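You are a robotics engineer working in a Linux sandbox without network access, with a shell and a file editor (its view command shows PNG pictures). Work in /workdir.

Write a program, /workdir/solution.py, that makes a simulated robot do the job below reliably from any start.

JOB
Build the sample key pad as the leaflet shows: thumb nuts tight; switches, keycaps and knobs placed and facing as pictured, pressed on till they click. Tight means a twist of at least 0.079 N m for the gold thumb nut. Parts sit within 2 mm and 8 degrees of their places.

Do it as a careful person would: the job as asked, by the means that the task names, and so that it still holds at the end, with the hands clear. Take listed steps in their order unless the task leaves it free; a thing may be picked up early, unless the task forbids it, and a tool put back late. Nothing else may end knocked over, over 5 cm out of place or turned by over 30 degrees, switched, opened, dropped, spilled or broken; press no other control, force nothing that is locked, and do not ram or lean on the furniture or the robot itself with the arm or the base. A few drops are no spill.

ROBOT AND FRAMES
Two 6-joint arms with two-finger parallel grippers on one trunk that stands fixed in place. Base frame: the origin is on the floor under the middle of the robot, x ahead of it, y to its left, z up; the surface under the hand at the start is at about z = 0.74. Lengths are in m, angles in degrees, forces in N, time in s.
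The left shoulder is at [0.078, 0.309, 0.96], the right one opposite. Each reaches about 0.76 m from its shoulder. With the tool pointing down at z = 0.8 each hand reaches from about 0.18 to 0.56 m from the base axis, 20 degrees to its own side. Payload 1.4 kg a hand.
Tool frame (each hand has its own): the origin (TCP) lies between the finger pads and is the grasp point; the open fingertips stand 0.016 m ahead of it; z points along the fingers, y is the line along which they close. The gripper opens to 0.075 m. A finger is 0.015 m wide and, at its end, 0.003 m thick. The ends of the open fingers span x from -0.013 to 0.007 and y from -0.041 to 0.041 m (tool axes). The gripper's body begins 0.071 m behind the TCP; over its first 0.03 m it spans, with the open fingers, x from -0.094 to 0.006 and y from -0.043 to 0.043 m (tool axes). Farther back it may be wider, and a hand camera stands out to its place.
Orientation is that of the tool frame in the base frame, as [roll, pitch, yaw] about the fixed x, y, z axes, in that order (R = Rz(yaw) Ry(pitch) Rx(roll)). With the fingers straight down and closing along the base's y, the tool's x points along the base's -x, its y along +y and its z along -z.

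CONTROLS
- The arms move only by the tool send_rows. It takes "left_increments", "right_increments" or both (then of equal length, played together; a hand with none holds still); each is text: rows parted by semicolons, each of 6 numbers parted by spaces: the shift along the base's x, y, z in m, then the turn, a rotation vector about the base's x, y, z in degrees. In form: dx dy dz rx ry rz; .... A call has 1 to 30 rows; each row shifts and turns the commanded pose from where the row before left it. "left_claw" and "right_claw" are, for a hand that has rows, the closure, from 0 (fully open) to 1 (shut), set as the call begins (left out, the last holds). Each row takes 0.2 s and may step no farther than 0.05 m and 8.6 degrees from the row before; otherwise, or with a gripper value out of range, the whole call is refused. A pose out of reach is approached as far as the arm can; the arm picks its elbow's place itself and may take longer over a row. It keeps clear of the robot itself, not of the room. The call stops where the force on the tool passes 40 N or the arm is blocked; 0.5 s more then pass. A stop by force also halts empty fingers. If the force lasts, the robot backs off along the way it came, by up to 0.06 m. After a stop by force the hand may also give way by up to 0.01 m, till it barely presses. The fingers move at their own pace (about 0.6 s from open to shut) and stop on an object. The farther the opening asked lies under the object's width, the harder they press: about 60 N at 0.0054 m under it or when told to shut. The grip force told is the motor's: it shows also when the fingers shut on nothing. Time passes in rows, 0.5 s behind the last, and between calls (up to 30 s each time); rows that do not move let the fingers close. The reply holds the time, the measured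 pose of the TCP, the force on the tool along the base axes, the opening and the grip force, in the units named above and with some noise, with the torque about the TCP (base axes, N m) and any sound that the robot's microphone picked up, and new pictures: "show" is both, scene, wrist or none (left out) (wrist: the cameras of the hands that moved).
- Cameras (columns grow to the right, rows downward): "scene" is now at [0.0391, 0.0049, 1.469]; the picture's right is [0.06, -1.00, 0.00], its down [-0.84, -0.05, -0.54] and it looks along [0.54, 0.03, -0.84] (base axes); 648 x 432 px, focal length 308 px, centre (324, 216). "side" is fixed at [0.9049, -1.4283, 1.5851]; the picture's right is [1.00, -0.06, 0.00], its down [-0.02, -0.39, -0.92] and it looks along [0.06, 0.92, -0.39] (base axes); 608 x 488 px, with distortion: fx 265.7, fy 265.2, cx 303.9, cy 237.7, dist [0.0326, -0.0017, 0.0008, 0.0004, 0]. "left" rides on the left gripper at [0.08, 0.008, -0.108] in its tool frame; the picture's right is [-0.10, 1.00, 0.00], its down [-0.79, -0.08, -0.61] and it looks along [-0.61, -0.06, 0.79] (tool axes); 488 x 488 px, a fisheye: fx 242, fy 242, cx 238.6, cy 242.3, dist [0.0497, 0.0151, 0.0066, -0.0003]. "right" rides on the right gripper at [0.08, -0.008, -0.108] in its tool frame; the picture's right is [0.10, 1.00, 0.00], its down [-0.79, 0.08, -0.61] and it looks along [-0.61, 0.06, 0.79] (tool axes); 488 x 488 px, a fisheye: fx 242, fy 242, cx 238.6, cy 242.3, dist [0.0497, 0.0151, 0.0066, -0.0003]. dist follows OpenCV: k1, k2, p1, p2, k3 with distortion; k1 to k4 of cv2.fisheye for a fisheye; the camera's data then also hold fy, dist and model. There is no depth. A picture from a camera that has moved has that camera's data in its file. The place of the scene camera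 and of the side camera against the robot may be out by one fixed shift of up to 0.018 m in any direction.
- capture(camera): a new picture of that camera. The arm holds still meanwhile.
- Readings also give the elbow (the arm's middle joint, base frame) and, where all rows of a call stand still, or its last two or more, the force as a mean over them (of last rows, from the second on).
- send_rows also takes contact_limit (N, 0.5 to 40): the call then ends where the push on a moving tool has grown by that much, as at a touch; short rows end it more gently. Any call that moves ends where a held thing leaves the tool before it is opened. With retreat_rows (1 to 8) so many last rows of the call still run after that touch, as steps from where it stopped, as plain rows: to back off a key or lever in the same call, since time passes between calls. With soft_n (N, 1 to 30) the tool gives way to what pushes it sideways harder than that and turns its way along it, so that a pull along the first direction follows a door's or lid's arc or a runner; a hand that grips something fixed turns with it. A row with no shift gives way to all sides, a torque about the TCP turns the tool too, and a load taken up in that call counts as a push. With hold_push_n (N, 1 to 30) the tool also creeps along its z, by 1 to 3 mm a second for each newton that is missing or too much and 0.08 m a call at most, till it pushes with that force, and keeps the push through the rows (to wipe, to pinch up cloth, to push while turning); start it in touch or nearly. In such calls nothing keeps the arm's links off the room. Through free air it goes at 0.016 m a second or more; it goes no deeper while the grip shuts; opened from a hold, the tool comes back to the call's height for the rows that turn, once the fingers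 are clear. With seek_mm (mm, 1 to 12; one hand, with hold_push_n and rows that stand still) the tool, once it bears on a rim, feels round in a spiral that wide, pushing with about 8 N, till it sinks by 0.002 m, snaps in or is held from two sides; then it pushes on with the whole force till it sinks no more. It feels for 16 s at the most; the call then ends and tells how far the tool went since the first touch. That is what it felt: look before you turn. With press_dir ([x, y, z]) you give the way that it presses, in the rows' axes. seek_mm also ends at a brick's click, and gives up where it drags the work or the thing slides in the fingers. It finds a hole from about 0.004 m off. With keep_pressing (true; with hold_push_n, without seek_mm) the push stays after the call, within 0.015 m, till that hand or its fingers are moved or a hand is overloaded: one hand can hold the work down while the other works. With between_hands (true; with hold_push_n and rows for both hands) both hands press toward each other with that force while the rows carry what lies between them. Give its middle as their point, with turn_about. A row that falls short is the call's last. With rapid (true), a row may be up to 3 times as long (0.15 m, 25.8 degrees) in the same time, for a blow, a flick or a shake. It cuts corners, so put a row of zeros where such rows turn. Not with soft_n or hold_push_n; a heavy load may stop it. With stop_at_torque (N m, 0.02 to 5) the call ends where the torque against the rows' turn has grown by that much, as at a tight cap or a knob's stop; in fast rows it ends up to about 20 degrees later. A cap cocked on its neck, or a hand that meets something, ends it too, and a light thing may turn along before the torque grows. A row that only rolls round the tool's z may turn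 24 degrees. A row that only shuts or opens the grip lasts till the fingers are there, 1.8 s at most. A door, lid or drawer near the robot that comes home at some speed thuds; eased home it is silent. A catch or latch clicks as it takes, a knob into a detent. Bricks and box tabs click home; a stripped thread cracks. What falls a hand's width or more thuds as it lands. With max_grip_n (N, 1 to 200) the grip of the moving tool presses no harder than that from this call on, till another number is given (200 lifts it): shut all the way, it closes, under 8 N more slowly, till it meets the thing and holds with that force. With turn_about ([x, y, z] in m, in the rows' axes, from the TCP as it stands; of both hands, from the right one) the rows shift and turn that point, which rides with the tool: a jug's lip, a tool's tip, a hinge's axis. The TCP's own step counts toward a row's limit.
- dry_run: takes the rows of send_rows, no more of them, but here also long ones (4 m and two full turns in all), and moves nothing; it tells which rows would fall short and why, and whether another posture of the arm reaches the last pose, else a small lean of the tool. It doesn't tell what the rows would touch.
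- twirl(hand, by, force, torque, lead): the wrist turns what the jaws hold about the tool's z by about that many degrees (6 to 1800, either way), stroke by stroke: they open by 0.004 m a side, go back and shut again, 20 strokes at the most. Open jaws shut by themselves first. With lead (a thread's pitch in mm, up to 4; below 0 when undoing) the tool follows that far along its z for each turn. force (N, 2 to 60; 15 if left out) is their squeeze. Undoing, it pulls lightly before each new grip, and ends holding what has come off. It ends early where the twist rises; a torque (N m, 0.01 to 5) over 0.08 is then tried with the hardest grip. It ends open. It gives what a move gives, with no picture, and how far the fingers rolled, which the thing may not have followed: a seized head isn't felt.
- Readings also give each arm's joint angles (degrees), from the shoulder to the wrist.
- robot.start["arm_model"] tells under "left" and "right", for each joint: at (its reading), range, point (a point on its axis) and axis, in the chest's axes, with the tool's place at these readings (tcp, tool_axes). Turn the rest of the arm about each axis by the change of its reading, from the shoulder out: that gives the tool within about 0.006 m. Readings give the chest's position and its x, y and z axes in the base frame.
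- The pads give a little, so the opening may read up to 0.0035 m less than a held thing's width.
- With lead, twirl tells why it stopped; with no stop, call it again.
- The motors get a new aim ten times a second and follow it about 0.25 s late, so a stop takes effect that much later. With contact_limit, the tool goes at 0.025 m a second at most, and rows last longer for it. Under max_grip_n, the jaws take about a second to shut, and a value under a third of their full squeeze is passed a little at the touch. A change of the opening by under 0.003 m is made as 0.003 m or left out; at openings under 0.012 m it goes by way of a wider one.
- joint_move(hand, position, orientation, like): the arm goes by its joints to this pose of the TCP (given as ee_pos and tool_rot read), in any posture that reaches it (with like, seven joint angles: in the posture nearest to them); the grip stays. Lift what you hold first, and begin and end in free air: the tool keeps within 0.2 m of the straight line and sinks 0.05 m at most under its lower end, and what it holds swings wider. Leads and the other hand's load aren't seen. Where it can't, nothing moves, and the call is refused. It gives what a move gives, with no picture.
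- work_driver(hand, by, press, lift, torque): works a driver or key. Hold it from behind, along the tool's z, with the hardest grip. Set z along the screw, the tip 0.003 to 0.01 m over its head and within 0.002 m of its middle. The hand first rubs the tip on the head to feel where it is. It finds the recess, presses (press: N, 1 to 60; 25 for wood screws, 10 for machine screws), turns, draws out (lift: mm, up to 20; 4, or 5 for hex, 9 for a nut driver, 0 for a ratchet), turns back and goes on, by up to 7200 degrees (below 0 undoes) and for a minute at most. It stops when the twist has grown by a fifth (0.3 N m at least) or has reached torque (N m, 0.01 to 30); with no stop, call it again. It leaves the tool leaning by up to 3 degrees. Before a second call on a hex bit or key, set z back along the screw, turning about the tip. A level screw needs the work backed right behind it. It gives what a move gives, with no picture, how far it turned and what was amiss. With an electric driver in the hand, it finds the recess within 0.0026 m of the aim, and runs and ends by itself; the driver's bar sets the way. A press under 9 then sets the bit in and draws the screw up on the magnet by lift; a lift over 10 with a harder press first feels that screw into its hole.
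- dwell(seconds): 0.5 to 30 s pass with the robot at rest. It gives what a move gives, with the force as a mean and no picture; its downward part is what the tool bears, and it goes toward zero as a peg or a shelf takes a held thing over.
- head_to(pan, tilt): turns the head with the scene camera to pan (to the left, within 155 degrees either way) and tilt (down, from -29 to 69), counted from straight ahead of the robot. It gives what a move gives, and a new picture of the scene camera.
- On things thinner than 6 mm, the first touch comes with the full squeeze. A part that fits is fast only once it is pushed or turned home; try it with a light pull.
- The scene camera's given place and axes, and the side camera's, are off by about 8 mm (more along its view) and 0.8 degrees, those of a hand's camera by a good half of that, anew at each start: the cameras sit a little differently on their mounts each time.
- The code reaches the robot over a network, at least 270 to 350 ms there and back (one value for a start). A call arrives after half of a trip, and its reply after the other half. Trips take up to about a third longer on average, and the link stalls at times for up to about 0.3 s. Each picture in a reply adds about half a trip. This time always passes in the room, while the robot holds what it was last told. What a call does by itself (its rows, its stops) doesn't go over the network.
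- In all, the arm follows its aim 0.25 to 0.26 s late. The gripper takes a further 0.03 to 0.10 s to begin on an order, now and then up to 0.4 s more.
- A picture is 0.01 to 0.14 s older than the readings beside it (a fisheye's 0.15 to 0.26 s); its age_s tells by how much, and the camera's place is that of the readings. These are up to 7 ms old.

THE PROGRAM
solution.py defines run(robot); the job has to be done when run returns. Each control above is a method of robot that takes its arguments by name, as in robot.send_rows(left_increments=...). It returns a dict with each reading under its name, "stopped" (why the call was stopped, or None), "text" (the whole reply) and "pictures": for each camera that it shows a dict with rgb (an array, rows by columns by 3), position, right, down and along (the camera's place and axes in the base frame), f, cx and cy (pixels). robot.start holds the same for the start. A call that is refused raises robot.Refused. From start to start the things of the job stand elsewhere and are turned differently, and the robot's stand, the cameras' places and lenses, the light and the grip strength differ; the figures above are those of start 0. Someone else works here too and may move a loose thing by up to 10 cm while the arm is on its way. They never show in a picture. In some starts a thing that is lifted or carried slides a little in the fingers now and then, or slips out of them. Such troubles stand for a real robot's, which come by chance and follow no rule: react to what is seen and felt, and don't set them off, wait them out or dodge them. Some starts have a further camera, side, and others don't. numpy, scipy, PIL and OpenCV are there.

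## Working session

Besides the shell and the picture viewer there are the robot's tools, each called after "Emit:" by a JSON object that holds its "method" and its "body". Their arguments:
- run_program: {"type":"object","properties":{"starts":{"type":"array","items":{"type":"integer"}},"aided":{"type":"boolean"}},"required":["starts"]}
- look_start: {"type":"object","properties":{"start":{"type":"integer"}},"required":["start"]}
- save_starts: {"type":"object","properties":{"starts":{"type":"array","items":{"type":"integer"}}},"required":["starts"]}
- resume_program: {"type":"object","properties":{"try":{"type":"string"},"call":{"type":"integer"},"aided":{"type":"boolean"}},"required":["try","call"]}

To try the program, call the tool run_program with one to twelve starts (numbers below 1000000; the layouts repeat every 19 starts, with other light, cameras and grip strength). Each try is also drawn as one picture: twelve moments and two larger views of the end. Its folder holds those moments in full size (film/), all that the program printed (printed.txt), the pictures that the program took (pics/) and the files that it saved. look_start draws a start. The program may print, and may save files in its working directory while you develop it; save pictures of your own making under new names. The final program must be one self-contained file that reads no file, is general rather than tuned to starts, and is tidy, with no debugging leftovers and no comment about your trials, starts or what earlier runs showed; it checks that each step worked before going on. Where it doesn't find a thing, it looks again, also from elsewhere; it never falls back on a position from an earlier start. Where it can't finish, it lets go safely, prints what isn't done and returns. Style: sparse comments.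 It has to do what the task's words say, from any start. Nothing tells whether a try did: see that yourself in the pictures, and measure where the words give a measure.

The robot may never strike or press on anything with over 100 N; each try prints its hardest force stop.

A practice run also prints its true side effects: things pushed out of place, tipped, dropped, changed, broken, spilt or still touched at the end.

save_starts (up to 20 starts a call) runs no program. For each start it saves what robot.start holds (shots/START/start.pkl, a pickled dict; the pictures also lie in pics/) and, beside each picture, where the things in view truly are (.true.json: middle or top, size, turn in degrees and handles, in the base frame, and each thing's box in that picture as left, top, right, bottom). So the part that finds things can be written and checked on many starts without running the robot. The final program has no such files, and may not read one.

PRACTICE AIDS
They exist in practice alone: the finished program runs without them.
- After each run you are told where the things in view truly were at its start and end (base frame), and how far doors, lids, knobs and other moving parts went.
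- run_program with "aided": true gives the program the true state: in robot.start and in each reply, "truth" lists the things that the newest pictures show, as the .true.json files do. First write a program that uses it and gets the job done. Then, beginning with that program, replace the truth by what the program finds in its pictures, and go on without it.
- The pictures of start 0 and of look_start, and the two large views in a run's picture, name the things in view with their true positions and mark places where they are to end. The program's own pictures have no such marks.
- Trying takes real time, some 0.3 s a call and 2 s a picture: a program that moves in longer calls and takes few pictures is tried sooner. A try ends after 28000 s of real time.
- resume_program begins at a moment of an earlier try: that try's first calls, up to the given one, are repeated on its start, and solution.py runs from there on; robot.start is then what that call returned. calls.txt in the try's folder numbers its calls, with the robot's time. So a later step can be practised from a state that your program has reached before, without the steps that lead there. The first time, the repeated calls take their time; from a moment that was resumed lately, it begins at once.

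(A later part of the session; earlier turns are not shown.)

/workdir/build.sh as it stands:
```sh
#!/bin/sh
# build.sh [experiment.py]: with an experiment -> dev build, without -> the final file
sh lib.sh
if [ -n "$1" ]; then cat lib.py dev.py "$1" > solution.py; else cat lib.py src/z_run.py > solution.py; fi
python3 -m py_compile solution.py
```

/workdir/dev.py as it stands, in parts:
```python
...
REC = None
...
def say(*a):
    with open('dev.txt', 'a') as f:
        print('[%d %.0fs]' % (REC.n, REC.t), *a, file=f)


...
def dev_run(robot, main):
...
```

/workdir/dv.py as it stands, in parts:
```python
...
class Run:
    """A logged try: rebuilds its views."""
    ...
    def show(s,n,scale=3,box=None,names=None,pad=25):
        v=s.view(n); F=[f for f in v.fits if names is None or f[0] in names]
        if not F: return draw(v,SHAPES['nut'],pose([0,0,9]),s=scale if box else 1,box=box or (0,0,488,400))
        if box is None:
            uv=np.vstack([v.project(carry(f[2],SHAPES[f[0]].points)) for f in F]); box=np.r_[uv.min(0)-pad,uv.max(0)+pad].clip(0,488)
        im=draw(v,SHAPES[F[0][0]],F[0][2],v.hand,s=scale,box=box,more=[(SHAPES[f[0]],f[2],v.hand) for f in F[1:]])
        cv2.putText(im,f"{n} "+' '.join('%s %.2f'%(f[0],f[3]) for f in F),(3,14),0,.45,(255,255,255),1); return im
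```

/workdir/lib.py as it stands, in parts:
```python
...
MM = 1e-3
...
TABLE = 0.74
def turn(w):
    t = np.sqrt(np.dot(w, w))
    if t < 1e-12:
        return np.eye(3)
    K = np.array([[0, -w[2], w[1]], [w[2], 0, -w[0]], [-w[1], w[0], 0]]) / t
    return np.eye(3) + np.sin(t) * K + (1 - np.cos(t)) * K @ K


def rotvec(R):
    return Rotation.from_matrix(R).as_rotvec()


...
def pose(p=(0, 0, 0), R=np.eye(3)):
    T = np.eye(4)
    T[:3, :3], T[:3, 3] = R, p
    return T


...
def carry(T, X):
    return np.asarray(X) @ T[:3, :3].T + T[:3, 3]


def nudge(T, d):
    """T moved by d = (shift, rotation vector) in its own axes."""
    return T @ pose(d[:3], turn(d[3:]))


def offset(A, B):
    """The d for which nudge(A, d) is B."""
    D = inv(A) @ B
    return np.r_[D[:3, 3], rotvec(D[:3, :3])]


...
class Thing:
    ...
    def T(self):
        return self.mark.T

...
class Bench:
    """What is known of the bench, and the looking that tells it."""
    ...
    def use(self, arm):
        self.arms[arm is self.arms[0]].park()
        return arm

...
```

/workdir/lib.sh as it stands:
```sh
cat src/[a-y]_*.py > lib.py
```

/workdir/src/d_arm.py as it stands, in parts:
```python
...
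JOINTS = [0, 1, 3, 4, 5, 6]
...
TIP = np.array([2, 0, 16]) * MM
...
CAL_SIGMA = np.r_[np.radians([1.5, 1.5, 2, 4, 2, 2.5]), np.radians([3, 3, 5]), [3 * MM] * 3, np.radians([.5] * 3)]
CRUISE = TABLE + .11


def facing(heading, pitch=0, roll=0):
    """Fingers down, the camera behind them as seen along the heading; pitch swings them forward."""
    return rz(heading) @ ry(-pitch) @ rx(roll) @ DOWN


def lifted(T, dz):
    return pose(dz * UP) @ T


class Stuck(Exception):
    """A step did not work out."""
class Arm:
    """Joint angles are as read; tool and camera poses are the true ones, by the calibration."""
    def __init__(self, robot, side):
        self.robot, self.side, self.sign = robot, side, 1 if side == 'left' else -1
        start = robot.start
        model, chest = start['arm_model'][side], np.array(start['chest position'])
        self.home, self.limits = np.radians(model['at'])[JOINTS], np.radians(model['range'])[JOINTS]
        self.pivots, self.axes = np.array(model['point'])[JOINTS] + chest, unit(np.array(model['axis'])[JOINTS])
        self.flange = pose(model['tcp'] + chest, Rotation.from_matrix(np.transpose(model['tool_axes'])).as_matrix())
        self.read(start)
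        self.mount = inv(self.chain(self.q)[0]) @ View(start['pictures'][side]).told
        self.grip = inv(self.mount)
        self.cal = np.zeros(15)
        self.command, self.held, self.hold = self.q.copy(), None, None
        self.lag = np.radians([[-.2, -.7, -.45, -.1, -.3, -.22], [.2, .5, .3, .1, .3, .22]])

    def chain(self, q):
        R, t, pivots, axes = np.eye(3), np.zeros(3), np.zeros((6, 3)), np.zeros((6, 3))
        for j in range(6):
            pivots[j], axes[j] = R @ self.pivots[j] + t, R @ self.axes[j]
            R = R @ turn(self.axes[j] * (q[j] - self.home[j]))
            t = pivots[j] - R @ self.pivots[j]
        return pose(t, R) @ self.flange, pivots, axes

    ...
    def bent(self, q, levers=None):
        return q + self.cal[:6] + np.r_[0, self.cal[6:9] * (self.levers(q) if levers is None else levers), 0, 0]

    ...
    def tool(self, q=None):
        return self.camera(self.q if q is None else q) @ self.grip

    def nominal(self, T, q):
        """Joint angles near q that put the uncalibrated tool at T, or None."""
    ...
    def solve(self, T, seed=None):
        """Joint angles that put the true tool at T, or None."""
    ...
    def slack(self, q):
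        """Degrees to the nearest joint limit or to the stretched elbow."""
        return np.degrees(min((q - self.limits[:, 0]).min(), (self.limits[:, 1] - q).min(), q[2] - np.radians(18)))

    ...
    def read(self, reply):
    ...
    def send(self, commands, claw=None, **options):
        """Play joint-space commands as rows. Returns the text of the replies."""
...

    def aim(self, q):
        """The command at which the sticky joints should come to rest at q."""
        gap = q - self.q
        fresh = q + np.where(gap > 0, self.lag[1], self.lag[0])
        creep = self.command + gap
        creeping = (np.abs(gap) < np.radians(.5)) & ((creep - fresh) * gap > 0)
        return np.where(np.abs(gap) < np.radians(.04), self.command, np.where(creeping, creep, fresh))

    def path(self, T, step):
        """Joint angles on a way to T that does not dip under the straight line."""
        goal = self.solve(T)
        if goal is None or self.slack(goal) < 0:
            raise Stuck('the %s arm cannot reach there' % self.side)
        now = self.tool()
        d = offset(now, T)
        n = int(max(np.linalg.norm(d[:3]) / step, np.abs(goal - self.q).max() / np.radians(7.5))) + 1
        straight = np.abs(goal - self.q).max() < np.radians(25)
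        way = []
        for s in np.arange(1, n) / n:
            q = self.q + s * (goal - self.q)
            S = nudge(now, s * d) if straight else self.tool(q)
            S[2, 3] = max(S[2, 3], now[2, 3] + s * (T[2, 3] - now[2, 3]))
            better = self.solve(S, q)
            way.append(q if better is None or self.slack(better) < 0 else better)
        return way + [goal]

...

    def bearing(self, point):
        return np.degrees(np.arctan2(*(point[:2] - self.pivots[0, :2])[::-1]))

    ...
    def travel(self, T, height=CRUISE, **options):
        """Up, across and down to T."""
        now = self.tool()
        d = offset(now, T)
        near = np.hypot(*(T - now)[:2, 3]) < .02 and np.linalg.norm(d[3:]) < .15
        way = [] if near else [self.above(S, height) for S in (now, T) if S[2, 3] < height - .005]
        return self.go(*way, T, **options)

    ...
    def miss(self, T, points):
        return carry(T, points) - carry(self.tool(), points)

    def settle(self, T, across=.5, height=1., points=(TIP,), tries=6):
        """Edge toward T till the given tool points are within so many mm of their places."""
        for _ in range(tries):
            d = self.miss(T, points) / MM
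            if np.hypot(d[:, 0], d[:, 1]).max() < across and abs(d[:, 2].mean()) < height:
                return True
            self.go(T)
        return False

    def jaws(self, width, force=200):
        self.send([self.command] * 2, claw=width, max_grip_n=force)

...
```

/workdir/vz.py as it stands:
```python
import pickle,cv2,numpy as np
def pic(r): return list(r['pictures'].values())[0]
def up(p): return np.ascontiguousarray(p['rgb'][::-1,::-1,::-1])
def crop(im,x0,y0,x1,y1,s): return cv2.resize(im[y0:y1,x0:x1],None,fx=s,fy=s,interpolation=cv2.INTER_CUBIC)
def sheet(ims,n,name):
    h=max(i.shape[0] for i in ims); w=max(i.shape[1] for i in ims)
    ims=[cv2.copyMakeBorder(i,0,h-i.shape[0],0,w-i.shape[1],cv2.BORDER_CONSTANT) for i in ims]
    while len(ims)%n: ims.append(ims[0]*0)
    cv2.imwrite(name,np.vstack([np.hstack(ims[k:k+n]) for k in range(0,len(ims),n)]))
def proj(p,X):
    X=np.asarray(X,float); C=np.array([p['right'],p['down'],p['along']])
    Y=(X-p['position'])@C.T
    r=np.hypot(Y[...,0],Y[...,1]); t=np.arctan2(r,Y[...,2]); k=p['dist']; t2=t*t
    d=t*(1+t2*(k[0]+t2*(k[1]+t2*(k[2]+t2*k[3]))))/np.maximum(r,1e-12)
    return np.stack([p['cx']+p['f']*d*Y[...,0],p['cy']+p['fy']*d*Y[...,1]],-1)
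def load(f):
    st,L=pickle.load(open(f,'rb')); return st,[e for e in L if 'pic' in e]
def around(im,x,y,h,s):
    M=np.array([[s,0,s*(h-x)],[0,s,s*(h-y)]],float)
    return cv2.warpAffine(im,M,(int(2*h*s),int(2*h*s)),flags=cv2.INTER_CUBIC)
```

```bash
cd /workdir && export OMP_NUM_THREADS=1; python3 - <<'E'
from dv import *
R=Run('009_start0')
sheet([R.show(n,2,box=(60,130,420,350)) for n in (64,66,80,88)],2,'v/a.png')
A=R.arms['left']
# command reconstruct in cartesian -> joints
from scipy.spatial.transform import Rotation as Ro
q=np.radians(R.start['left_joint angles'])[JOINTS]; T=A.chain(q)[0]; qc=q.copy(); qp=q.copy(); cp=qc.copy()
for n,name,kw,r in R.log:
    if name!='send_rows' or 'left_increments' not in kw: continue
    for row in kw['left_increments'].split(';'):
        v=np.array(row.split(),float); T=pose(T[:3,3]+v[:3],turn(np.radians(v[3:]))@T[:3,:3])
    qc=A.nominal(T,qc); A.read(r)
    if n>=40: print(n,len(kw['left_increments'].split(';')),'dcmd',np.degrees(qc-cp),'dq',np.degrees(A.q-qp),'lag',np.degrees(qc-A.q))
    qp=A.q.copy(); cp=qc.copy()
E
```

```text
41 2 dcmd [ 0.49  0.81  1.19 -3.27  1.43  0.59] dq [ 0.26  0.33  1.37 -2.85  0.86  0.26] lag [ 0.38 -0.8  -0.71  0.09  0.56  0.16]
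42 2 dcmd [ 0.82  0.24  0.42 -0.74  0.6   0.94] dq [ 0.86  0.21  0.33 -0.48  0.74  0.45] lag [ 0.34 -0.77 -0.62 -0.17  0.42  0.65]
43 1 dcmd [-0.    0.32  0.15 -0.61  0.43 -0.1 ] dq [ 0.06 -0.02  0.07 -0.18  0.22  0.19] lag [ 0.28 -0.43 -0.54 -0.61  0.63  0.36]
44 2 dcmd [-1.01  0.61  0.16 -0.8   0.23  0.36] dq [-0.39  0.13 -0.09 -0.02  0.11  0.01] lag [-0.34  0.05 -0.28 -1.39  0.74  0.71]
45 2 dcmd [0. 0. 0. 0. 0. 0.] dq [-0.1  -0.07  0.04 -1.24  0.26  0.26] lag [-0.25  0.12 -0.33 -0.15  0.48  0.45]
46 4 dcmd [ 0.44 -6.6  -3.97  7.6  -1.14  0.04] dq [ 0.1  -6.42 -3.06  6.8  -0.66  0.39] lag [ 0.09 -0.06 -1.24  0.64 -0.    0.11]
48 14 dcmd [-41.7    5.45  -3.34   4.79   8.    22.77] dq [-41.61   4.98  -5.66   6.24   7.72  22.78] lag [-0.    0.41  1.07 -0.8   0.28  0.09]
50 2 dcmd [-0.7   2.49  2.27 -3.14 -0.82 -1.04] dq [-0.64  2.45  2.59 -3.43 -0.13 -0.57] lag [-0.07  0.45  0.75 -0.51 -0.41 -0.37]
51 1 dcmd [-0.08  0.11  0.17 -0.1  -0.13 -0.48] dq [-0.03  0.05  0.46 -0.23 -0.34 -0.46] lag [-0.11  0.52  0.47 -0.37 -0.21 -0.38]
52 1 dcmd [-0.05  0.08 -0.98  0.48 -0.39 -0.03] dq [ 0.    0.07 -0.15  0.08 -0.15  0.  ] lag [-0.16  0.53 -0.36  0.03 -0.44 -0.41]
53 1 dcmd [-0.05  0.01 -0.14  0.06 -0.24 -0.01] dq [-0.01  0.01  0.   -0.01  0.   -0.01] lag [-0.2   0.52 -0.5   0.11 -0.69 -0.42]
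54 1 dcmd [-0.03  0.   -0.14  0.07 -0.25 -0.01] dq [-0.2  -0.01 -0.12 -0.   -0.63 -0.11] lag [-0.02  0.53 -0.53  0.18 -0.31 -0.32]
55 1 dcmd [-0.42 -0.    0.    0.09  1.18 -0.01] dq [-0.41  0.    0.   -0.02  0.52 -0.35] lag [-0.04  0.52 -0.53  0.28  0.36  0.02]
56 1 dcmd [-0.   -0.    0.    0.09 -0.58 -0.14] dq [ 0.02  0.04 -0.22  0.58 -0.12  0.06] lag [-0.06  0.48 -0.3  -0.21 -0.11 -0.19]
57 3 dcmd [ 0.    1.56  1.66 -2.83 -0.01 -0.21] dq [ 0.03  1.49  1.14 -2.75 -0.   -0.09] lag [-0.09  0.55  0.22 -0.29 -0.11 -0.31]
58 1 dcmd [-0.08  0.05 -0.83  0.41  0.   -0.13] dq [-0.05  0.45 -0.64  0.24  0.1  -0.02] lag [-0.12  0.14  0.03 -0.12 -0.21 -0.42]
59 1 dcmd [ 0.    0.18  0.84 -0.4  -0.13 -0.1 ] dq [ 0.01 -0.    0.53 -0.48 -0.1  -0.39] lag [-0.13  0.32  0.33 -0.04 -0.24 -0.12]
60 2 dcmd [0. 0. 0. 0. 0. 0.] dq [-0.    0.05  0.1   0.03  0.03  0.  ] lag [-0.12  0.28  0.23 -0.07 -0.27 -0.12]
61 4 dcmd [-0.   -5.31 -2.43  5.76  0.03  1.15] dq [-0.2  -4.25 -1.76  5.45 -0.09  0.54] lag [ 0.07 -0.79 -0.44  0.24 -0.15  0.49]
63 13 dcmd [ 40.45   5.   -12.62  12.72  -0.13  64.28] dq [ 40.19   3.28 -13.34  13.1   -0.21  64.21] lag [ 0.33  0.94  0.28 -0.14 -0.07  0.56]
65 2 dcmd [ 0.01  0.52  5.96 -7.51  2.43  1.13] dq [ 0.19  0.93  5.72 -7.15  2.27  1.43] lag [ 0.15  0.52  0.52 -0.51  0.1   0.26]
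67 1 dcmd [ 1.05 -2.01  1.76 -2.61  0.03 -0.64] dq [ 0.96 -0.62  2.33 -2.88 -0.15 -0.21] lag [ 0.24 -0.87 -0.05 -0.23  0.28 -0.17]
68 1 dcmd [-0.48 -0.39  0.01 -0.32  0.71 -0.27] dq [-0.19 -0.7   0.06 -0.45  0.5  -0.15] lag [-0.04 -0.56 -0.1  -0.1   0.48 -0.3 ]
69 1 dcmd [-0.38  1.72  0.01  0.73 -0.57 -0.13] dq [-0.12  0.28  0.07  0.38 -0.02 -0.16] lag [-0.31  0.89 -0.16  0.26 -0.07 -0.27]
70 1 dcmd [-0.27 -0.   -0.84 -0.45 -0.41 -0.  ] dq [-0.2   0.23 -0.12 -0.39 -0.03  0.1 ] lag [-0.38  0.66 -0.88  0.19 -0.44 -0.37]
71 1 dcmd [-0.07 -1.34  0.    0.44 -0.38 -0.07] dq [ 0.01 -0.09 -0.21  0.57 -0.3  -0.1 ] lag [-0.46 -0.59 -0.67  0.06 -0.52 -0.35]
72 1 dcmd [-0.07 -0.11  0.85 -0.45 -0.09  0.  ] dq [-0.15 -0.14  0.45 -0.56 -0.3   0.02] lag [-0.38 -0.56 -0.27  0.17 -0.31 -0.37]
74 1 dcmd [ 1.08  1.67 -0.73 -0.34  1.15 -0.  ] dq [ 0.54  0.39 -0.6   0.01  0.57 -0.03] lag [ 0.16  0.72 -0.4  -0.18  0.27 -0.34]
75 1 dcmd [-0.48 -1.34  0.86 -0.24 -0.55  0.  ] dq [-0.21 -0.04 -0.01 -0.12 -0.16 -0.1 ] lag [-0.11 -0.57  0.46 -0.29 -0.12 -0.24]
76 1 dcmd [-0.26 -0.08 -0.   -0.1  -0.19  1.03] dq [-0.1  -0.01  0.15 -0.14 -0.05  0.6 ] lag [-0.27 -0.65  0.31 -0.25 -0.26  0.19]
77 1 dcmd [-0.16 -0.08  0.37 -0.01 -0.14 -0.55] dq [-0.12 -0.16  0.63 -0.24 -0.06 -0.02] lag [-0.3  -0.57  0.05 -0.01 -0.35 -0.35]
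78 1 dcmd [-0.    1.5  -1.21  0.78 -0.09 -0.46] dq [-0.15  0.15 -0.46  0.63  0.02 -0.62] lag [-0.16  0.78 -0.71  0.14 -0.46 -0.18]
79 1 dcmd [ 0.9  -1.33  0.84 -0.44 -0.1   1.  ] dq [ 0.31 -0.13  0.36 -0.35 -0.23  0.66] lag [ 0.43 -0.42 -0.23  0.05 -0.33  0.17]
81 2 dcmd [-0.48  1.56 -0.72 -0.35  1.08 -0.55] dq [-0.29  0.21 -0.01 -0.52  0.41 -0.1 ] lag [ 0.24  0.94 -0.94  0.22  0.34 -0.29]
83 1 dcmd [-0.09 -1.11  0.97 -0.41 -0.55 -0.3 ] dq [ 0.16  0.51 -0.31 -0.01 -0.15 -0.32] lag [-0.02 -0.69  0.35 -0.19 -0.06 -0.27]
85 3 dcmd [ 0.    1.8   0.54 -0.84 -0.16  0.  ] dq [-0.07  0.27  0.82 -1.08  0.04  0.02] lag [ 0.05  0.84  0.06  0.05 -0.26 -0.29]
87 2 dcmd [-0.    0.5   0.   -0.49 -0.18 -0.  ] dq [ 0.13  0.55  0.01 -0.47  0.02  0.01] lag [-0.08  0.79  0.05  0.03 -0.46 -0.3 ]
```

View /workdir/v/a.png

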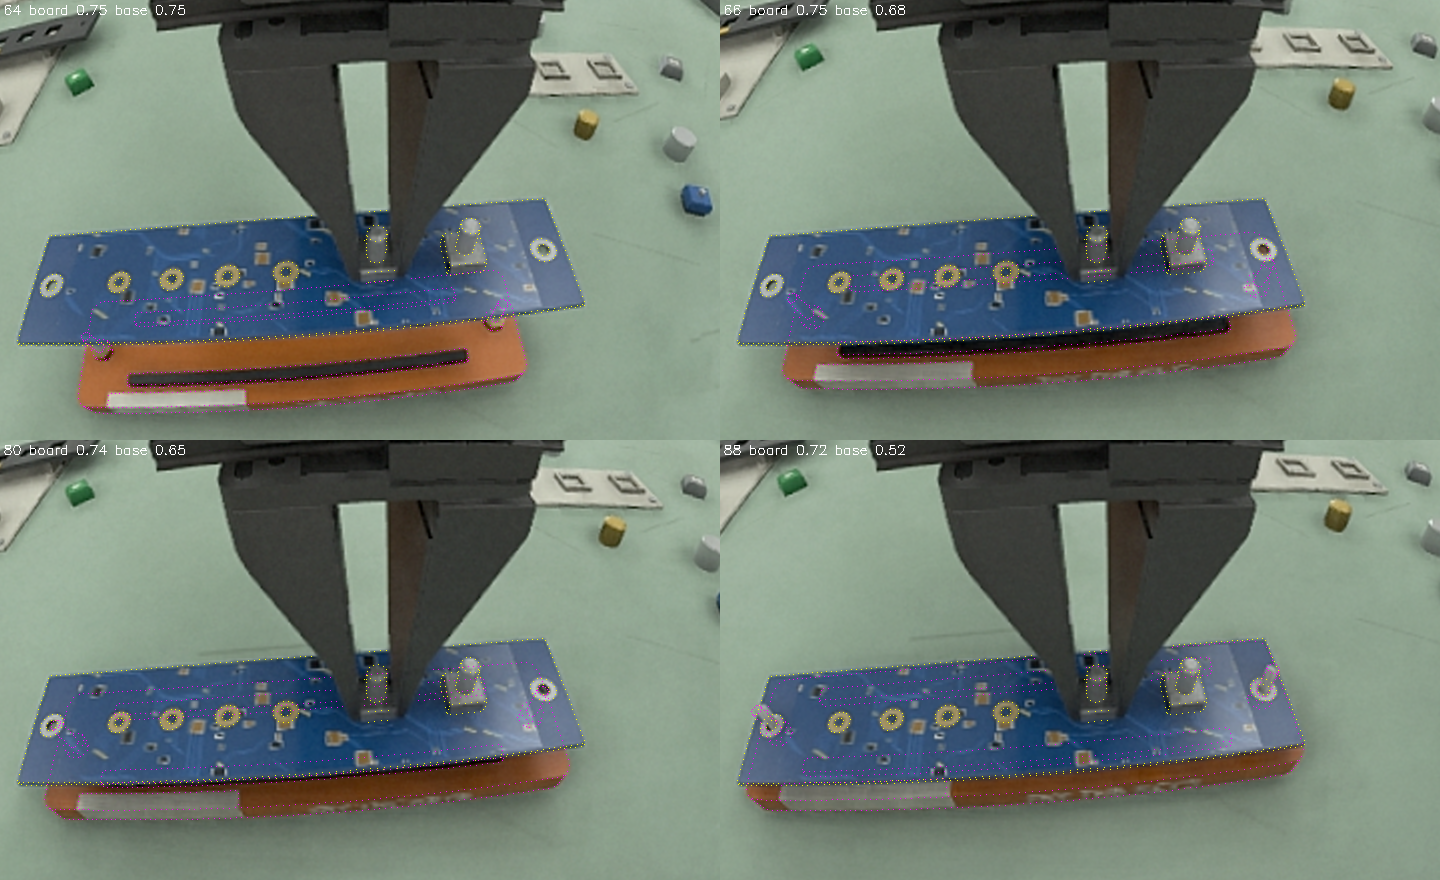

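```bash
cd /workdir && cat > exp/e2.py <<'E'


def main(robot):
    B = Bench(robot)
    arm = B.use(B.arms[0])
    arm.travel(pose([.32, .05, .85], facing(-90)))
    q0 = arm.q.copy()
    rng = np.random.default_rng(0)
    out = []
    for rep in range(9):
        for name in ('1', '1s', '3s', '8s', 'ease', 'big', 'dither'):
            s = rng.choice([-1, 1], 6)
            a = np.radians(rng.uniform(1.8, 2.6, 6)) * s * (2 if name == 'big' else 1)
            q = q0 + np.radians(rng.uniform(-.3, .3, 6))
            prof = {'1': [1, 1, 0], '1s': [1, 1, 0, 0, 0], '3s': [1, 1, .67, .33, 0, 0, 0], '8s': [1, 1] + list(np.arange(7, -1, -1) / 8) + [0, 0],
                    'ease': [1, 1, .5, .25, .12, .06, .03, 0, 0], 'big': [.5, 1, 1, .5, 0, 0, 0],
                    'dither': [.8, -.72, .64, -.56, .5, -.44, .38, -.32, .27, -.22, .18, -.14, .1, -.06, 0, 0]}[name]
            arm.send([q - a * p for p in prof])
            l1 = np.degrees(arm.command - arm.q)
            arm.read(robot.dwell(seconds=.5))
            out.append((name, s, l1, np.degrees(arm.command - arm.q), np.degrees(a)))
    pickle.dump(out, open('lag.pkl', 'wb'))


def run(robot):
    dev_run(robot, main)
E
sh build.sh exp/e2.py; cat > t3.py <<'E'
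import pickle,sys,glob,numpy as np
np.set_printoptions(precision=2,suppress=True,linewidth=170)
for f in sorted(glob.glob(sys.argv[1]+'*/lag.pkl')):
  out=pickle.load(open(f,'rb')); print(f)
  for name in dict.fromkeys(o[0] for o in out):
    O=[o for o in out if o[0]==name]; S=np.array([o[1] for o in O]); L=np.array([o[3] for o in O]); L1=np.array([o[2] for o in O])
    r=[]
    for j in range(6):
        A=np.c_[S[:,j],np.ones(len(S))]; c=np.linalg.lstsq(A,L[:,j],rcond=None)[0]; r.append((c[0],c[1],np.sqrt(((L[:,j]-A@c)**2).sum()/(len(S)-2))))
    r=np.array(r); print('%6s'%name,'lag',r[:,0],'bias',r[:,1],'sd',r[:,2],'creep',np.abs(L-L1).max(0))
E
```

```text
(no output)
```

Emit:
{"method": "run_program", "body": {"starts": [0], "aided": true}}

```text
start 0: the program ran to its end; ended at 259 s after 128 calls; force stops 0; side effects: none; picture: runs/010_start0/film.png
truly, at the start (base frame, m): key pad base middle [0.454, 0.014, 0.755], turned -9.0 degrees; key pad board middle [0.417, 0.297, 0.752], turned -115.0 degrees; switch plate middle [0.582, 0.289, 0.758], turned -89.0 degrees; gold thumb nut middle [0.418, -0.159, 0.747], turned 106.0 degrees; plain silver knob middle [0.54, -0.168, 0.748], turned -33.0 degrees; gold thumb nut middle [0.605, -0.203, 0.747], turned -24.0 degrees; plain silver knob middle [0.396, -0.222, 0.748], turned -45.0 degrees; red key switch middle [0.69, -0.264, 0.748], turned -80.0 degrees; brown key switch middle [0.584, -0.06, 0.748], turned 172.0 degrees; blue key switch middle [0.351, -0.207, 0.748], turned 69.0 degrees; yellow key switch middle [0.682, -0.153, 0.748], turned 113.0 degrees; white back keycap middle [0.667, 0.056, 0.745], turned 68.0 degrees; green play keycap middle [0.518, 0.192,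 0.745], turned -55.0 degrees; orange pause keycap middle [0.607, 0.101, 0.745], turned -157.0 degrees; grey skip keycap middle [0.485, -0.274, 0.745], turned 59.0 degrees; corroded grey battery middle [0.61, -0.46, 0.766], turned -90.0 degrees
truly, at the end (base frame, m): key pad base middle [0.454, 0.014, 0.755], turned -9.0 degrees; key pad board middle [0.417, 0.297, 0.752], turned -115.0 degrees; switch plate middle [0.582, 0.289, 0.758], turned -89.0 degrees; gold thumb nut middle [0.418, -0.159, 0.747], turned 106.0 degrees; plain silver knob middle [0.54, -0.168, 0.748], turned -33.0 degrees; gold thumb nut middle [0.605, -0.203, 0.747], turned -24.0 degrees; plain silver knob middle [0.396, -0.222, 0.748], turned -45.0 degrees; red key switch middle [0.69, -0.264, 0.748], turned -80.0 degrees; brown key switch middle [0.584, -0.06, 0.748], turned 172.0 degrees; blue key switch middle [0.351, -0.207, 0.748], turned 69.0 degrees; yellow key switch middle [0.682, -0.153, 0.748], turned 113.0 degrees; white back keycap middle [0.667, 0.056, 0.745], turned 68.0 degrees; green play keycap middle [0.518, 0.192, 0.745], turned -55.0 degrees; orange pause keycap middle [0.607, 0.101, 0.745], turned -157.0 degrees; grey skip keycap middle [0.485, -0.274, 0.745], turned 59.0 degrees; battery cover middle [0.495, -0.665, 0.82], turned -90.0 degrees
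calls 128 pictures 0 sim 259.1 real 140
```

```bash
cd /workdir && python3 t3.py runs/010
```

```text
runs/010_start0/lag.pkl
     1 lag [ 0.25  0.89  0.1  -0.09  0.34  0.15] bias [-0.03  0.12 -0.23  0.15  0.01 -0.08] sd [0.2  0.41 0.28 0.13 0.11 0.22] creep [0.11 0.19 0.65 0.52 0.17 0.05]
    1s lag [ 0.13  0.9  -0.   -0.01  0.33  0.21] bias [ 0.01 -0.1  -0.15 -0.16  0.05  0.02] sd [0.14 0.4  0.42 0.37 0.1  0.17] creep [0.02 0.03 0.03 0.02 0.04 0.05]
    3s lag [0.19 0.65 0.29 0.19 0.38 0.37] bias [-0.02 -0.01 -0.1   0.08  0.05  0.04] sd [0.11 0.29 0.25 0.13 0.09 0.16] creep [0.02 0.02 0.06 0.03 0.03 0.01]
    8s lag [0.25 0.66 0.41 0.13 0.44 0.47] bias [ 0.09  0.03 -0.17  0.1   0.08  0.19] sd [0.12 0.13 0.2  0.26 0.11 0.15] creep [0.02 0.02 0.06 0.04 0.03 0.01]
  ease lag [0.25 0.68 0.23 0.23 0.47 0.36] bias [ 0.09 -0.01 -0.16  0.08  0.04  0.06] sd [0.17 0.15 0.25 0.29 0.1  0.23] creep [0.03 0.01 0.01 0.01 0.02 0.01]
   big lag [0.25 0.54 0.46 0.41 0.51 0.23] bias [ 0.06  0.09 -0.27  0.09  0.01  0.09] sd [0.2  0.22 0.4  0.32 0.11 0.15] creep [0.02 0.04 0.08 0.07 0.03 0.01]
dither lag [ 0.02  0.07  0.03  0.04 -0.01 -0.03] bias [ 0.05  0.09 -0.28  0.08 -0.07  0.14] sd [0.05 0.2  0.22 0.21 0.08 0.11] creep [0.01 0.01 0.01 0.01 0.01 0.05]
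```

```bash
cd /workdir && python3 - <<'E'
s=open('src/d_arm.py').read()
a=s.index("    def aim(self, q):"); b=s.index("    def path(self")
s=s[:a]+s[b:]
a=s.index("    def path(self"); b=s.index("    def bearing(self")
s=s[:a]+'''    def path(self, q, T, step):
        """Joint angles on a way from q to T that does not dip under the straight line."""
        goal = self.solve(T)
        if goal is None or self.slack(goal) < 0:
            raise Stuck('the %s arm cannot reach there' % self.side)
        now, far = self.tool(q), np.degrees(np.abs(goal - q).max())
        d = offset(now, T)
        n = int(max(np.linalg.norm(d[:3]) / step, far / 7.5)) + 1
        way = []
        for s in np.arange(1, n) / n:
            between = q + s * (goal - q)
            S = nudge(now, s * d) if far < 25 else self.tool(between)
            S[2, 3] = max(S[2, 3], now[2, 3] + s * (T[2, 3] - now[2, 3]))
            better = self.solve(S, between)
            way.append(between if better is None or self.slack(better) < 0 else better)
        return way + [goal]

    def lead(self, way):
        """Commands that run ahead of the way by what friction holds each joint back."""
        commands, last, play = [], self.q, np.zeros(6)
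        for q in way:
            play = np.clip(play + (q - last) / np.radians(.25), -1, 1)
            commands.append(q + play * LAG)
            last = q
        return commands

    def go(self, *poses, step=.03, **options):
        """Move through the poses in free air."""
        way = [self.q]
        for T in poses:
            way += self.path(way[-1], T, step)
        commands = self.lead(way[1:])
        text = self.send(commands + commands[-1:], **options)
        if self.reply['stopped'] or 'out of reach' in text:
            raise Stuck('the %s arm was stopped on its way' % self.side)
        return text

'''+s[b:]
a=s.index("    def settle(self"); b=s.index("    def jaws(self")
s=s[:a]+'''    def settle(self, T, across=.5, height=1., tilt=1., points=(TIP,), tries=8):
        """Bring the tool points within so many mm of their places at T, and the tool within so many degrees.

        A joint cannot creep: it backs off and comes again, landing a little differently each time.
        So as few joints as possible are moved, while friction holds the others.
        """
        scale = np.r_[np.tile([across, across, height], len(points)) * MM, np.radians([tilt] * 3)]
        lag = LAG.copy()
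        for left in range(tries, -1, -1):
            now = self.tool()
            error = np.r_[self.miss(T, points).ravel(), rotvec(T[:3, :3] @ now[:3, :3].T)] / scale
            parts = error.reshape(-1, 3)
            if np.hypot(parts[:, 0], parts[:, 1]).max() < 1 and np.abs(parts[:, 2]).max() < 1:
                return True
            if not left:
                return False
            _, pivots, axes = self.chain(self.bent(self.q))
            J = np.vstack([np.cross(axes, p - pivots).T for p in carry(now, points)] + [axes.T]) / scale[:, None]
            plans = []
            for moving in SUBSETS:
                dq = np.linalg.lstsq(J * moving, error, rcond=None)[0] * moving
                plans.append((((error - J @ dq) ** 2).sum() + .25 * ((J * moving * SCATTER) ** 2).sum(), moving, dq))
            _, moving, dq = min(plans, key=lambda plan: plan[0])
            rise = J[2:-3:3].sum(0)
            way = moving * np.where(np.abs(rise) * height > 60, -np.sign(rise), np.where(dq < 0, -1, 1))
            start = way * np.maximum(way * dq + 2 * LAG * (way * dq < RUN_UP), RUN_UP + 2 * LAG)
            goal = self.q + dq + way * lag
            self.send([goal - start * s for s in (1, 1, .7, .4, .2, 0, 0)])
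            lag += .4 * moving * (way * (self.command - self.q) - lag)

'''+s[b:]
s=s.replace("        self.lag = np.radians([[-.2, -.7, -.45, -.1, -.3, -.22], [.2, .5, .3, .1, .3, .22]])\n","")
s=s.replace("CRUISE = TABLE + .11","""CRUISE = TABLE + .11
LAG, SCATTER = np.radians([[.2, .6, .33, .15, .37, .33], [.12, .15, .2, .15, .1, .16]])
RUN_UP = np.radians(.8)
SUBSETS = np.array([[k >> j & 1 for j in range(6)] for k in range(1, 64)])""")
open('src/d_arm.py','w').write(s)
E
cat > exp/e2.py <<'E'


def main(robot):
    B = Bench(robot)
    rng = np.random.default_rng(0)
    for arm in B.arms:
        B.use(arm)
        arm.travel(pose([.32, .05 * arm.sign, .85], facing(-90 * arm.sign)))
        for rep in range(8):
            T = pose([.32, (.05 - .015 * rep) * arm.sign, .84], facing(-90 * arm.sign))
            arm.go(lifted(T, .03), T, step=.01)
            m0 = arm.miss(T, [TIP]) / MM
            n = REC.n
            ok = arm.settle(T, .3, .7, 1, tries=12)
            say(m0, ok, REC.n - n, arm.miss(T, [TIP]) / MM, ''.join(''.join('123456'[j] if abs(d) > .3 else '' for j, d in enumerate(m)) + ' ' for m in MOV))
            MOV.clear()
            q = arm.q.copy()
            arm.send([q + np.radians([0, x, 0, 0, 0, 0]) for x in (.4, .6, .8, 1, 1.2, 1.2)])
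            say('    J2 only', np.degrees(arm.q - q))
            MOV.clear()


MOV = []
_send = Arm.send


def send(self, commands, *a, **k):
    if len(commands) == 7:
        MOV.append(np.degrees(commands[-1] - commands[0]))
    return _send(self, commands, *a, **k)


Arm.send = send


def run(robot):
    dev_run(robot, main)
E
sh build.sh exp/e2.py
```

```text
(no output)
```

Emit:
{"method": "run_program", "body": {"starts": [0], "aided": true}}

```text
start 0: the program ran to its end; ended at 444 s after 189 calls; force stops 0; side effects: none; picture: runs/011_start0/film.png
truly, at the start (base frame, m): key pad base middle [0.454, 0.014, 0.755], turned -9.0 degrees; key pad board middle [0.417, 0.297, 0.752], turned -115.0 degrees; switch plate middle [0.582, 0.289, 0.758], turned -89.0 degrees; gold thumb nut middle [0.418, -0.159, 0.747], turned 106.0 degrees; plain silver knob middle [0.54, -0.168, 0.748], turned -33.0 degrees; gold thumb nut middle [0.605, -0.203, 0.747], turned -24.0 degrees; plain silver knob middle [0.396, -0.222, 0.748], turned -45.0 degrees; red key switch middle [0.69, -0.264, 0.748], turned -80.0 degrees; brown key switch middle [0.584, -0.06, 0.748], turned 172.0 degrees; blue key switch middle [0.351, -0.207, 0.748], turned 69.0 degrees; yellow key switch middle [0.682, -0.153, 0.748], turned 113.0 degrees; white back keycap middle [0.667, 0.056, 0.745], turned 68.0 degrees; green play keycap middle [0.518, 0.192, 0.745], turned -55.0 degrees; orange pause keycap middle [0.607, 0.101, 0.745], turned -157.0 degrees; grey skip keycap middle [0.485, -0.274, 0.745], turned 59.0 degrees; corroded grey battery middle [0.61, -0.46, 0.766], turned -90.0 degrees
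truly, at the end (base frame, m): key pad base middle [0.454, 0.014, 0.755], turned -9.0 degrees; key pad board middle [0.417, 0.297, 0.752], turned -115.0 degrees; switch plate middle [0.582, 0.289, 0.758], turned -89.0 degrees; gold thumb nut middle [0.418, -0.159, 0.747], turned 106.0 degrees; plain silver knob middle [0.54, -0.168, 0.748], turned -33.0 degrees; gold thumb nut middle [0.605, -0.203, 0.747], turned -24.0 degrees; plain silver knob middle [0.396, -0.222, 0.748], turned -45.0 degrees; red key switch middle [0.69, -0.264, 0.748], turned -80.0 degrees; brown key switch middle [0.584, -0.06, 0.748], turned 172.0 degrees; blue key switch middle [0.351, -0.207, 0.748], turned 69.0 degrees; yellow key switch middle [0.682, -0.153, 0.748], turned 113.0 degrees; white back keycap middle [0.667, 0.056, 0.745], turned 68.0 degrees; green play keycap middle [0.518, 0.192, 0.745], turned -55.0 degrees; orange pause keycap middle [0.607, 0.101, 0.745], turned -157.0 degrees; grey skip keycap middle [0.485, -0.274, 0.745], turned 59.0 degrees
calls 189 pictures 0 sim 443.8 real 252
```

```bash
cd /workdir && cat $(ls -d runs/* | tail -1)/dev.txt
```

```text
[10 25s] [[ 0.7  -2.18 -0.43]] True 7 [[ 0.05 -0.09 -0.6 ]] 123456 234 45 4 45 56 456 56 256 
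[11 27s]     J2 only [ 0.06  0.65 -0.1  -0.04  0.05  0.03]
[24 57s] [[ 1.07 -0.97 -1.01]] False 12 [[ 0.02 -0.34  1.51]] 246 456 56 26 246 46 246 256 456 6 23456 246 
[25 59s]     J2 only [ 0.03  0.25  0.27 -0.04 -0.08  0.02]
[38 90s] [[ 1.52 -0.66 -0.22]] False 12 [[ 2.25 -1.94  3.12]] 456 245 246 2456 26 256 246 245 246 2346 256 2456 
[39 92s]     J2 only [ 0.03  0.55  0.09 -0.11 -0.06 -0.04]
[52 122s] [[0.66 0.16 0.79]] False 12 [[ 0.9  -0.43  2.2 ]] 25 456 26 46 24 246 2456 46 245 245 45 2346 
[53 124s]     J2 only [ 0.08  0.58  0.01 -0.02 -0.    0.04]
[54 126s] [[0.18 0.02 0.6 ]] True 0 [[0.18 0.02 0.6 ]] 
[55 128s]     J2 only [-0.    0.37  0.85 -0.48 -0.02 -0.  ]
[68 159s] [[ 0.2  -0.88  0.61]] False 12 [[ 0.95 -1.16  3.82]] 256 2456 46 256 2456 2345 24 246 246 246 2345 56 
[69 161s]     J2 only [ 0.03  0.46  0.82 -0.3  -0.03  0.01]
[82 191s] [[ 1.03 -2.14  0.48]] False 12 [[ 2.56 -3.79  4.23]] 245 46 2456 24 2345 2 246 246 234 245 245 245 
[83 194s]     J2 only [-0.05 -0.03  1.41 -0.76 -0.06 -0.03]
[96 224s] [[-0.02 -1.86 -1.13]] False 12 [[ 1.3  -1.41  7.42]] 245 45 24 24 246 2346 2456 246 2456 2346 246 246 
[97 226s]     J2 only [-0.02  0.02  1.62 -0.84 -0.09 -0.01]
[109 259s] [[-0.82 -0.01  1.39]] True 9 [[ 0.    0.   -0.51]] 245 46 26 456 246 24 256 26 56 
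[110 262s]     J2 only [ 0.06  0.61  0.13 -0.08 -0.01  0.04]
[114 271s] [[ 2.54  0.17 -0.61]] True 3 [[ 0.1  -0.23  0.09]] 245 256 256 
[115 273s]     J2 only [-0.02  0.48 -0.02 -0.02 -0.01  0.09]
[119 283s] [[ 2.63 -0.37  1.41]] True 3 [[ 0.22 -0.07 -0.3 ]] 245 56 6 
[120 285s]     J2 only [ 0.13  0.46  0.   -0.05  0.04  0.12]
[132 312s] [[ 1.35 -1.49  0.69]] True 11 [[ 0.21  0.07 -0.02]] 56 456 256 1256 56 56 56 145 56 456 15 
[133 315s]     J2 only [ 0.3   0.6  -0.11  0.09  0.07  0.25]
[146 345s] [[ 4.32 -1.2   0.2 ]] False 12 [[ 1.81 -0.66 -1.3 ]] 45 15 2456 156 256 12456 56 245 256 245 12456 256 
[147 347s]     J2 only [ 0.17  0.41  0.11 -0.12 -0.01  0.29]
[160 377s] [[ 4.69 -1.54 -0.19]] False 12 [[ 1.41 -0.26  0.89]] 146 25 25 12456 5 6 5 145 45 245 156 256 
[161 379s]     J2 only [ 0.16  0.68  0.23 -0.35  0.04  0.08]
[174 409s] [[ 2.28 -0.44 -0.52]] False 12 [[-0.33 -2.09 -4.22]] 456 2456 145 2456 12456 45 256 56 1456 256 5 25 
[175 412s]     J2 only [ 0.13  0.79 -0.06  0.32 -0.03  0.07]
[188 442s] [[ 2.36 -1.52 -1.4 ]] False 12 [[ 0.1  -0.73  0.28]] 256 2456 26 456 156 256 25 25 246 1456 2456 245 
[189 444s]     J2 only [ 0.08  0.46  0.32 -0.48  0.01  0.04]
```

```bash
cd /workdir && cat > t4.py <<'E'
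from dv import *
import sys
R=Run(sys.argv[1]); side=sys.argv[2]; lo,hi=int(sys.argv[3]),int(sys.argv[4])
A=R.arms[side]
q=np.radians(R.start[side+'_joint angles'])[JOINTS]; T=A.chain(q)[0]; qc=q.copy(); qp=q.copy(); cp=qc.copy()
for n,name,kw,r in R.log:
    if name!='send_rows' or side+'_increments' not in kw: continue
    for row in kw[side+'_increments'].split(';'):
        v=np.array(row.split(),float); T=pose(T[:3,3]+v[:3],turn(np.radians(v[3:]))@T[:3,:3])
    qc=A.nominal(T,qc); A.read(r)
    if lo<=n<=hi: print(n,len(kw[side+'_increments'].split(';')),'dcmd',np.degrees(qc-cp),'dq',np.degrees(A.q-qp),'lag',np.degrees(qc-A.q),offset(A.chain(A.q)[0],T)[:3]*1e3,r[side+'_ft_force'],r['time_s'])
    qp=A.q.copy(); cp=qc.copy()
E
export OMP_NUM_THREADS=1; python3 t4.py 011_start0 left 70 97
```

```text
70 9 dcmd [ 1.48  2.96 -6.83  3.83  0.76  0.82] dq [ 1.19  2.7  -7.12  3.96  0.39  0.49] lag [ 0.28  1.08 -0.57  0.2   0.43  0.28] [-0.4  -0.94  5.29] [0.0, 1.0, -0.4] 163.9
71 7 dcmd [-0.26 -0.52  0.53 -0.77 -0.88 -0.32] dq [-0.02 -0.5   0.73 -1.   -0.11 -0.01] lag [ 0.04  1.06 -0.77  0.43 -0.33 -0.02] [-0.64 -1.08  4.58] [0.1, 0.3, -0.2] 166.2
72 7 dcmd [-0.02 -0.98  0.73 -0.49  0.37  0.49] dq [-0.04 -0.06  1.17 -0.69  0.01  0.08] lag [ 0.06  0.14 -1.21  0.63  0.03  0.38] [-3.06  1.35 -3.83] [0.6, -1.0, 0.2] 168.5
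73 7 dcmd [-0.04 -0.01  1.17 -0.79 -0.54 -1.05] dq [ 0.01 -1.    0.78 -0.38 -0.16 -0.3 ] lag [ 0.01  1.13 -0.82  0.22 -0.36 -0.38] [-1.37 -0.11  4.98] [0.2, 0.0, 0.1] 170.8
74 7 dcmd [ 0.01 -0.34  0.78 -0.75  0.39  0.34] dq [-0.08 -0.68  1.02 -1.02 -0.01  0.02] lag [ 0.1   1.46 -1.06  0.48  0.05 -0.05] [-0.6  -0.26  6.11] [0.2, 0.3, 0.4] 173.1
75 7 dcmd [-0.08  2.24 -3.08  2.59 -0.57  0.02] dq [-0.09  2.51 -3.36  2.37 -0.39 -0.01] lag [ 0.11  1.19 -0.78  0.7  -0.14 -0.03] [ 0.53 -1.78  5.24] [0.9, 0.7, -0.7] 175.4
76 7 dcmd [-0.09 -0.67  0.74 -0.67  0.18 -0.01] dq [-0.02 -0.68  1.08 -0.54 -0.05 -0.11] lag [ 0.04  1.2  -1.12  0.58  0.09  0.07] [-0.67  0.4   4.05] [-1.1, 0.7, 0.0] 177.7
77 7 dcmd [-0.02 -0.61  1.08 -1.08 -0.05  0.41] dq [-0.08 -0.65  0.75 -0.83 -0.17 -0.04] lag [ 0.1   1.24 -0.79  0.32  0.21  0.51] [-0.07 -0.39  5.61] [-0.5, 0.6, 0.1] 180.0
78 7 dcmd [-0.08 -0.43  0.75 -0.55 -0.17  0.09] dq [ 0.02 -0.3   1.12 -0.82  0.08  0.37] lag [ 0.    1.11 -1.16  0.59 -0.04  0.24] [-1.05  0.42  3.23] [-0.6, 0.5, -0.6] 182.2
79 7 dcmd [ 0.02  1.76 -3.1   2.43  0.08 -0.28] dq [ 0.06  1.43 -3.11  1.9  -0.07 -0.02] lag [-0.05  1.43 -1.15  1.12  0.1  -0.01] [ 1.95 -0.45  5.2 ] [0.8, -0.8, 0.0] 184.5
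80 7 dcmd [ 0.07 -0.5   1.12 -0.43  0.43 -0.02] dq [ 0.1  -0.22  0.83  0.05  0.09  0.  ] lag [-0.08  1.16 -0.87  0.63  0.44 -0.04] [1.63 1.28 4.4 ] [-1.0, 0.4, -0.2] 186.8
81 7 dcmd [ 0.1  -0.53  0.83 -1.42  0.28  0.  ] dq [ 0.09 -0.77  1.28 -1.29  0.3  -0.  ] lag [-0.07  1.4  -1.32  0.5   0.41 -0.04] [-0.41  2.44  4.59] [-0.2, 0.6, -0.4] 189.1
82 7 dcmd [ 0.09 -0.68  1.28 -0.82  0.22 -0.  ] dq [-0.04 -0.45  0.87 -0.44  0.15  0.03] lag [ 0.06  1.17 -0.91  0.12  0.49 -0.06] [-0.86  1.8   4.67] [-0.3, 1.2, -0.6] 191.4
83 6 dcmd [-0.04  0.11  0.87 -0.09 -0.45  0.03] dq [-0.05 -0.03  1.41 -0.76 -0.06 -0.03] lag [ 0.07  1.31 -1.45  0.79  0.1  -0.01] [-1.38  0.73  3.39] [-1.1, 0.7, 0.7] 193.5
84 9 dcmd [ 1.36  4.6  -9.93  5.66  0.72  1.32] dq [  1.16   4.9  -11.28   6.63   0.61   0.98] lag [ 0.27  1.01 -0.1  -0.18  0.2   0.33] [-0.15 -1.92  7.03] [0.3, 0.1, -0.4] 196.3
85 7 dcmd [-0.25 -0.23  0.06 -0.33 -0.86 -0.37] dq [-0.04 -0.35  0.87 -1.   -0.2  -0.02] lag [ 0.06  1.13 -0.92  0.49 -0.46 -0.02] [-1.09 -1.44  4.73] [0.5, 0.3, 0.6] 198.6
86 7 dcmd [-0.04 -1.05  0.88 -0.55 -0.15 -0.02] dq [ 0.01 -0.09  1.01 -0.69 -0.2   0.  ] lag [ 0.01  0.17 -1.05  0.63 -0.41 -0.04] [-2.62  0.18 -2.88] [0.5, -1.5, -1.2] 200.8
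87 7 dcmd [ 0.01  0.13  1.   -0.64  0.45  0.  ] dq [ 0.02 -0.86  1.15 -0.64  0.07  0.06] lag [ 0.    1.16 -1.2   0.64 -0.03 -0.09] [-0.8   0.47  3.58] [-1.2, 0.9, 0.1] 203.2
88 7 dcmd [ 0.02 -0.55  1.16 -0.9   0.07  0.06] dq [ 0.06 -0.48  0.74 -0.65  0.01 -0.02] lag [-0.04  1.08 -0.79  0.39  0.02 -0.01] [0.23 0.27 4.65] [-0.6, 0.3, 0.2] 205.5
89 7 dcmd [ 0.06 -0.39  0.74 -0.64  0.01 -0.71] dq [-0.05 -0.62  1.11 -0.34  0.02  0.03] lag [ 0.07  1.31 -1.15  0.1   0.02 -0.76] [-2.46  1.63  5.18] [-0.3, 1.3, 0.4] 207.8
90 7 dcmd [-0.05  2.46 -3.65  2.85  0.01  1.37] dq [-0.09  2.58 -3.8   2.51 -0.02  0.25] lag [ 0.11  1.19 -1.01  0.43  0.05  0.36] [-0.98 -0.47  4.67] [-0.9, 1.2, 0.4] 210.1
91 7 dcmd [-0.09 -0.77  0.96 -0.9  -0.72 -1.24] dq [-0.03 -0.79  0.6  -0.56 -0.41 -0.52] lag [ 0.05  1.21 -0.64  0.09 -0.27 -0.36] [-0.79 -0.51  6.47] [0.2, -0.2, -0.4] 212.4
92 7 dcmd [-0.03 -0.33  0.6  -0.48  0.3  -0.18] dq [ 0.04 -0.31  1.18 -0.92 -0.07 -0.28] lag [-0.02  1.19 -1.23  0.53  0.11 -0.26] [-0.85  1.39  3.75] [-0.7, 0.5, 0.5] 214.8
93 7 dcmd [ 0.04 -0.68  1.18 -0.86  0.52  0.9 ] dq [-0.06 -0.81  0.99 -0.81  0.07  0.22] lag [ 0.08  1.32 -1.04  0.49  0.56  0.41] [0.32 0.75 5.18] [0.1, 0.7, 0.2] 217.1
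94 7 dcmd [-0.06  1.88 -3.32  2.25 -0.53  0.04] dq [-0.07  1.89 -3.07  1.83 -0.09  0.02] lag [ 0.09  1.3  -1.28  0.92  0.12  0.44] [ 0.06 -0.73  4.19] [0.1, 1.6, 0.2] 219.4
95 7 dcmd [-0.07 -0.6   1.23 -0.52 -0.09  0.35] dq [ 0.07 -0.75  1.58 -0.6   0.02  0.68] lag [-0.05  1.46 -1.62  1.    0.01  0.11] [-0.42  0.75  3.97] [-0.5, 1.2, -0.3] 221.7
96 7 dcmd [ 0.07 -0.84  1.58 -1.95  0.02 -1.31] dq [ 0.02 -0.42  1.22 -1.73 -0.02 -0.79] lag [-0.    1.04 -1.26  0.77  0.06 -0.42] [-0.6   0.98  2.42] [0.5, -0.9, -0.1] 223.9
97 6 dcmd [ 0.02  0.25  1.21 -0.73 -0.02  0.38] dq [-0.02  0.02  1.62 -0.84 -0.09 -0.01] lag [ 0.04  1.27 -1.66  0.88  0.12 -0.03] [-1.67  1.24  2.49] [-0.8, 0.3, -0.3] 226.1
```

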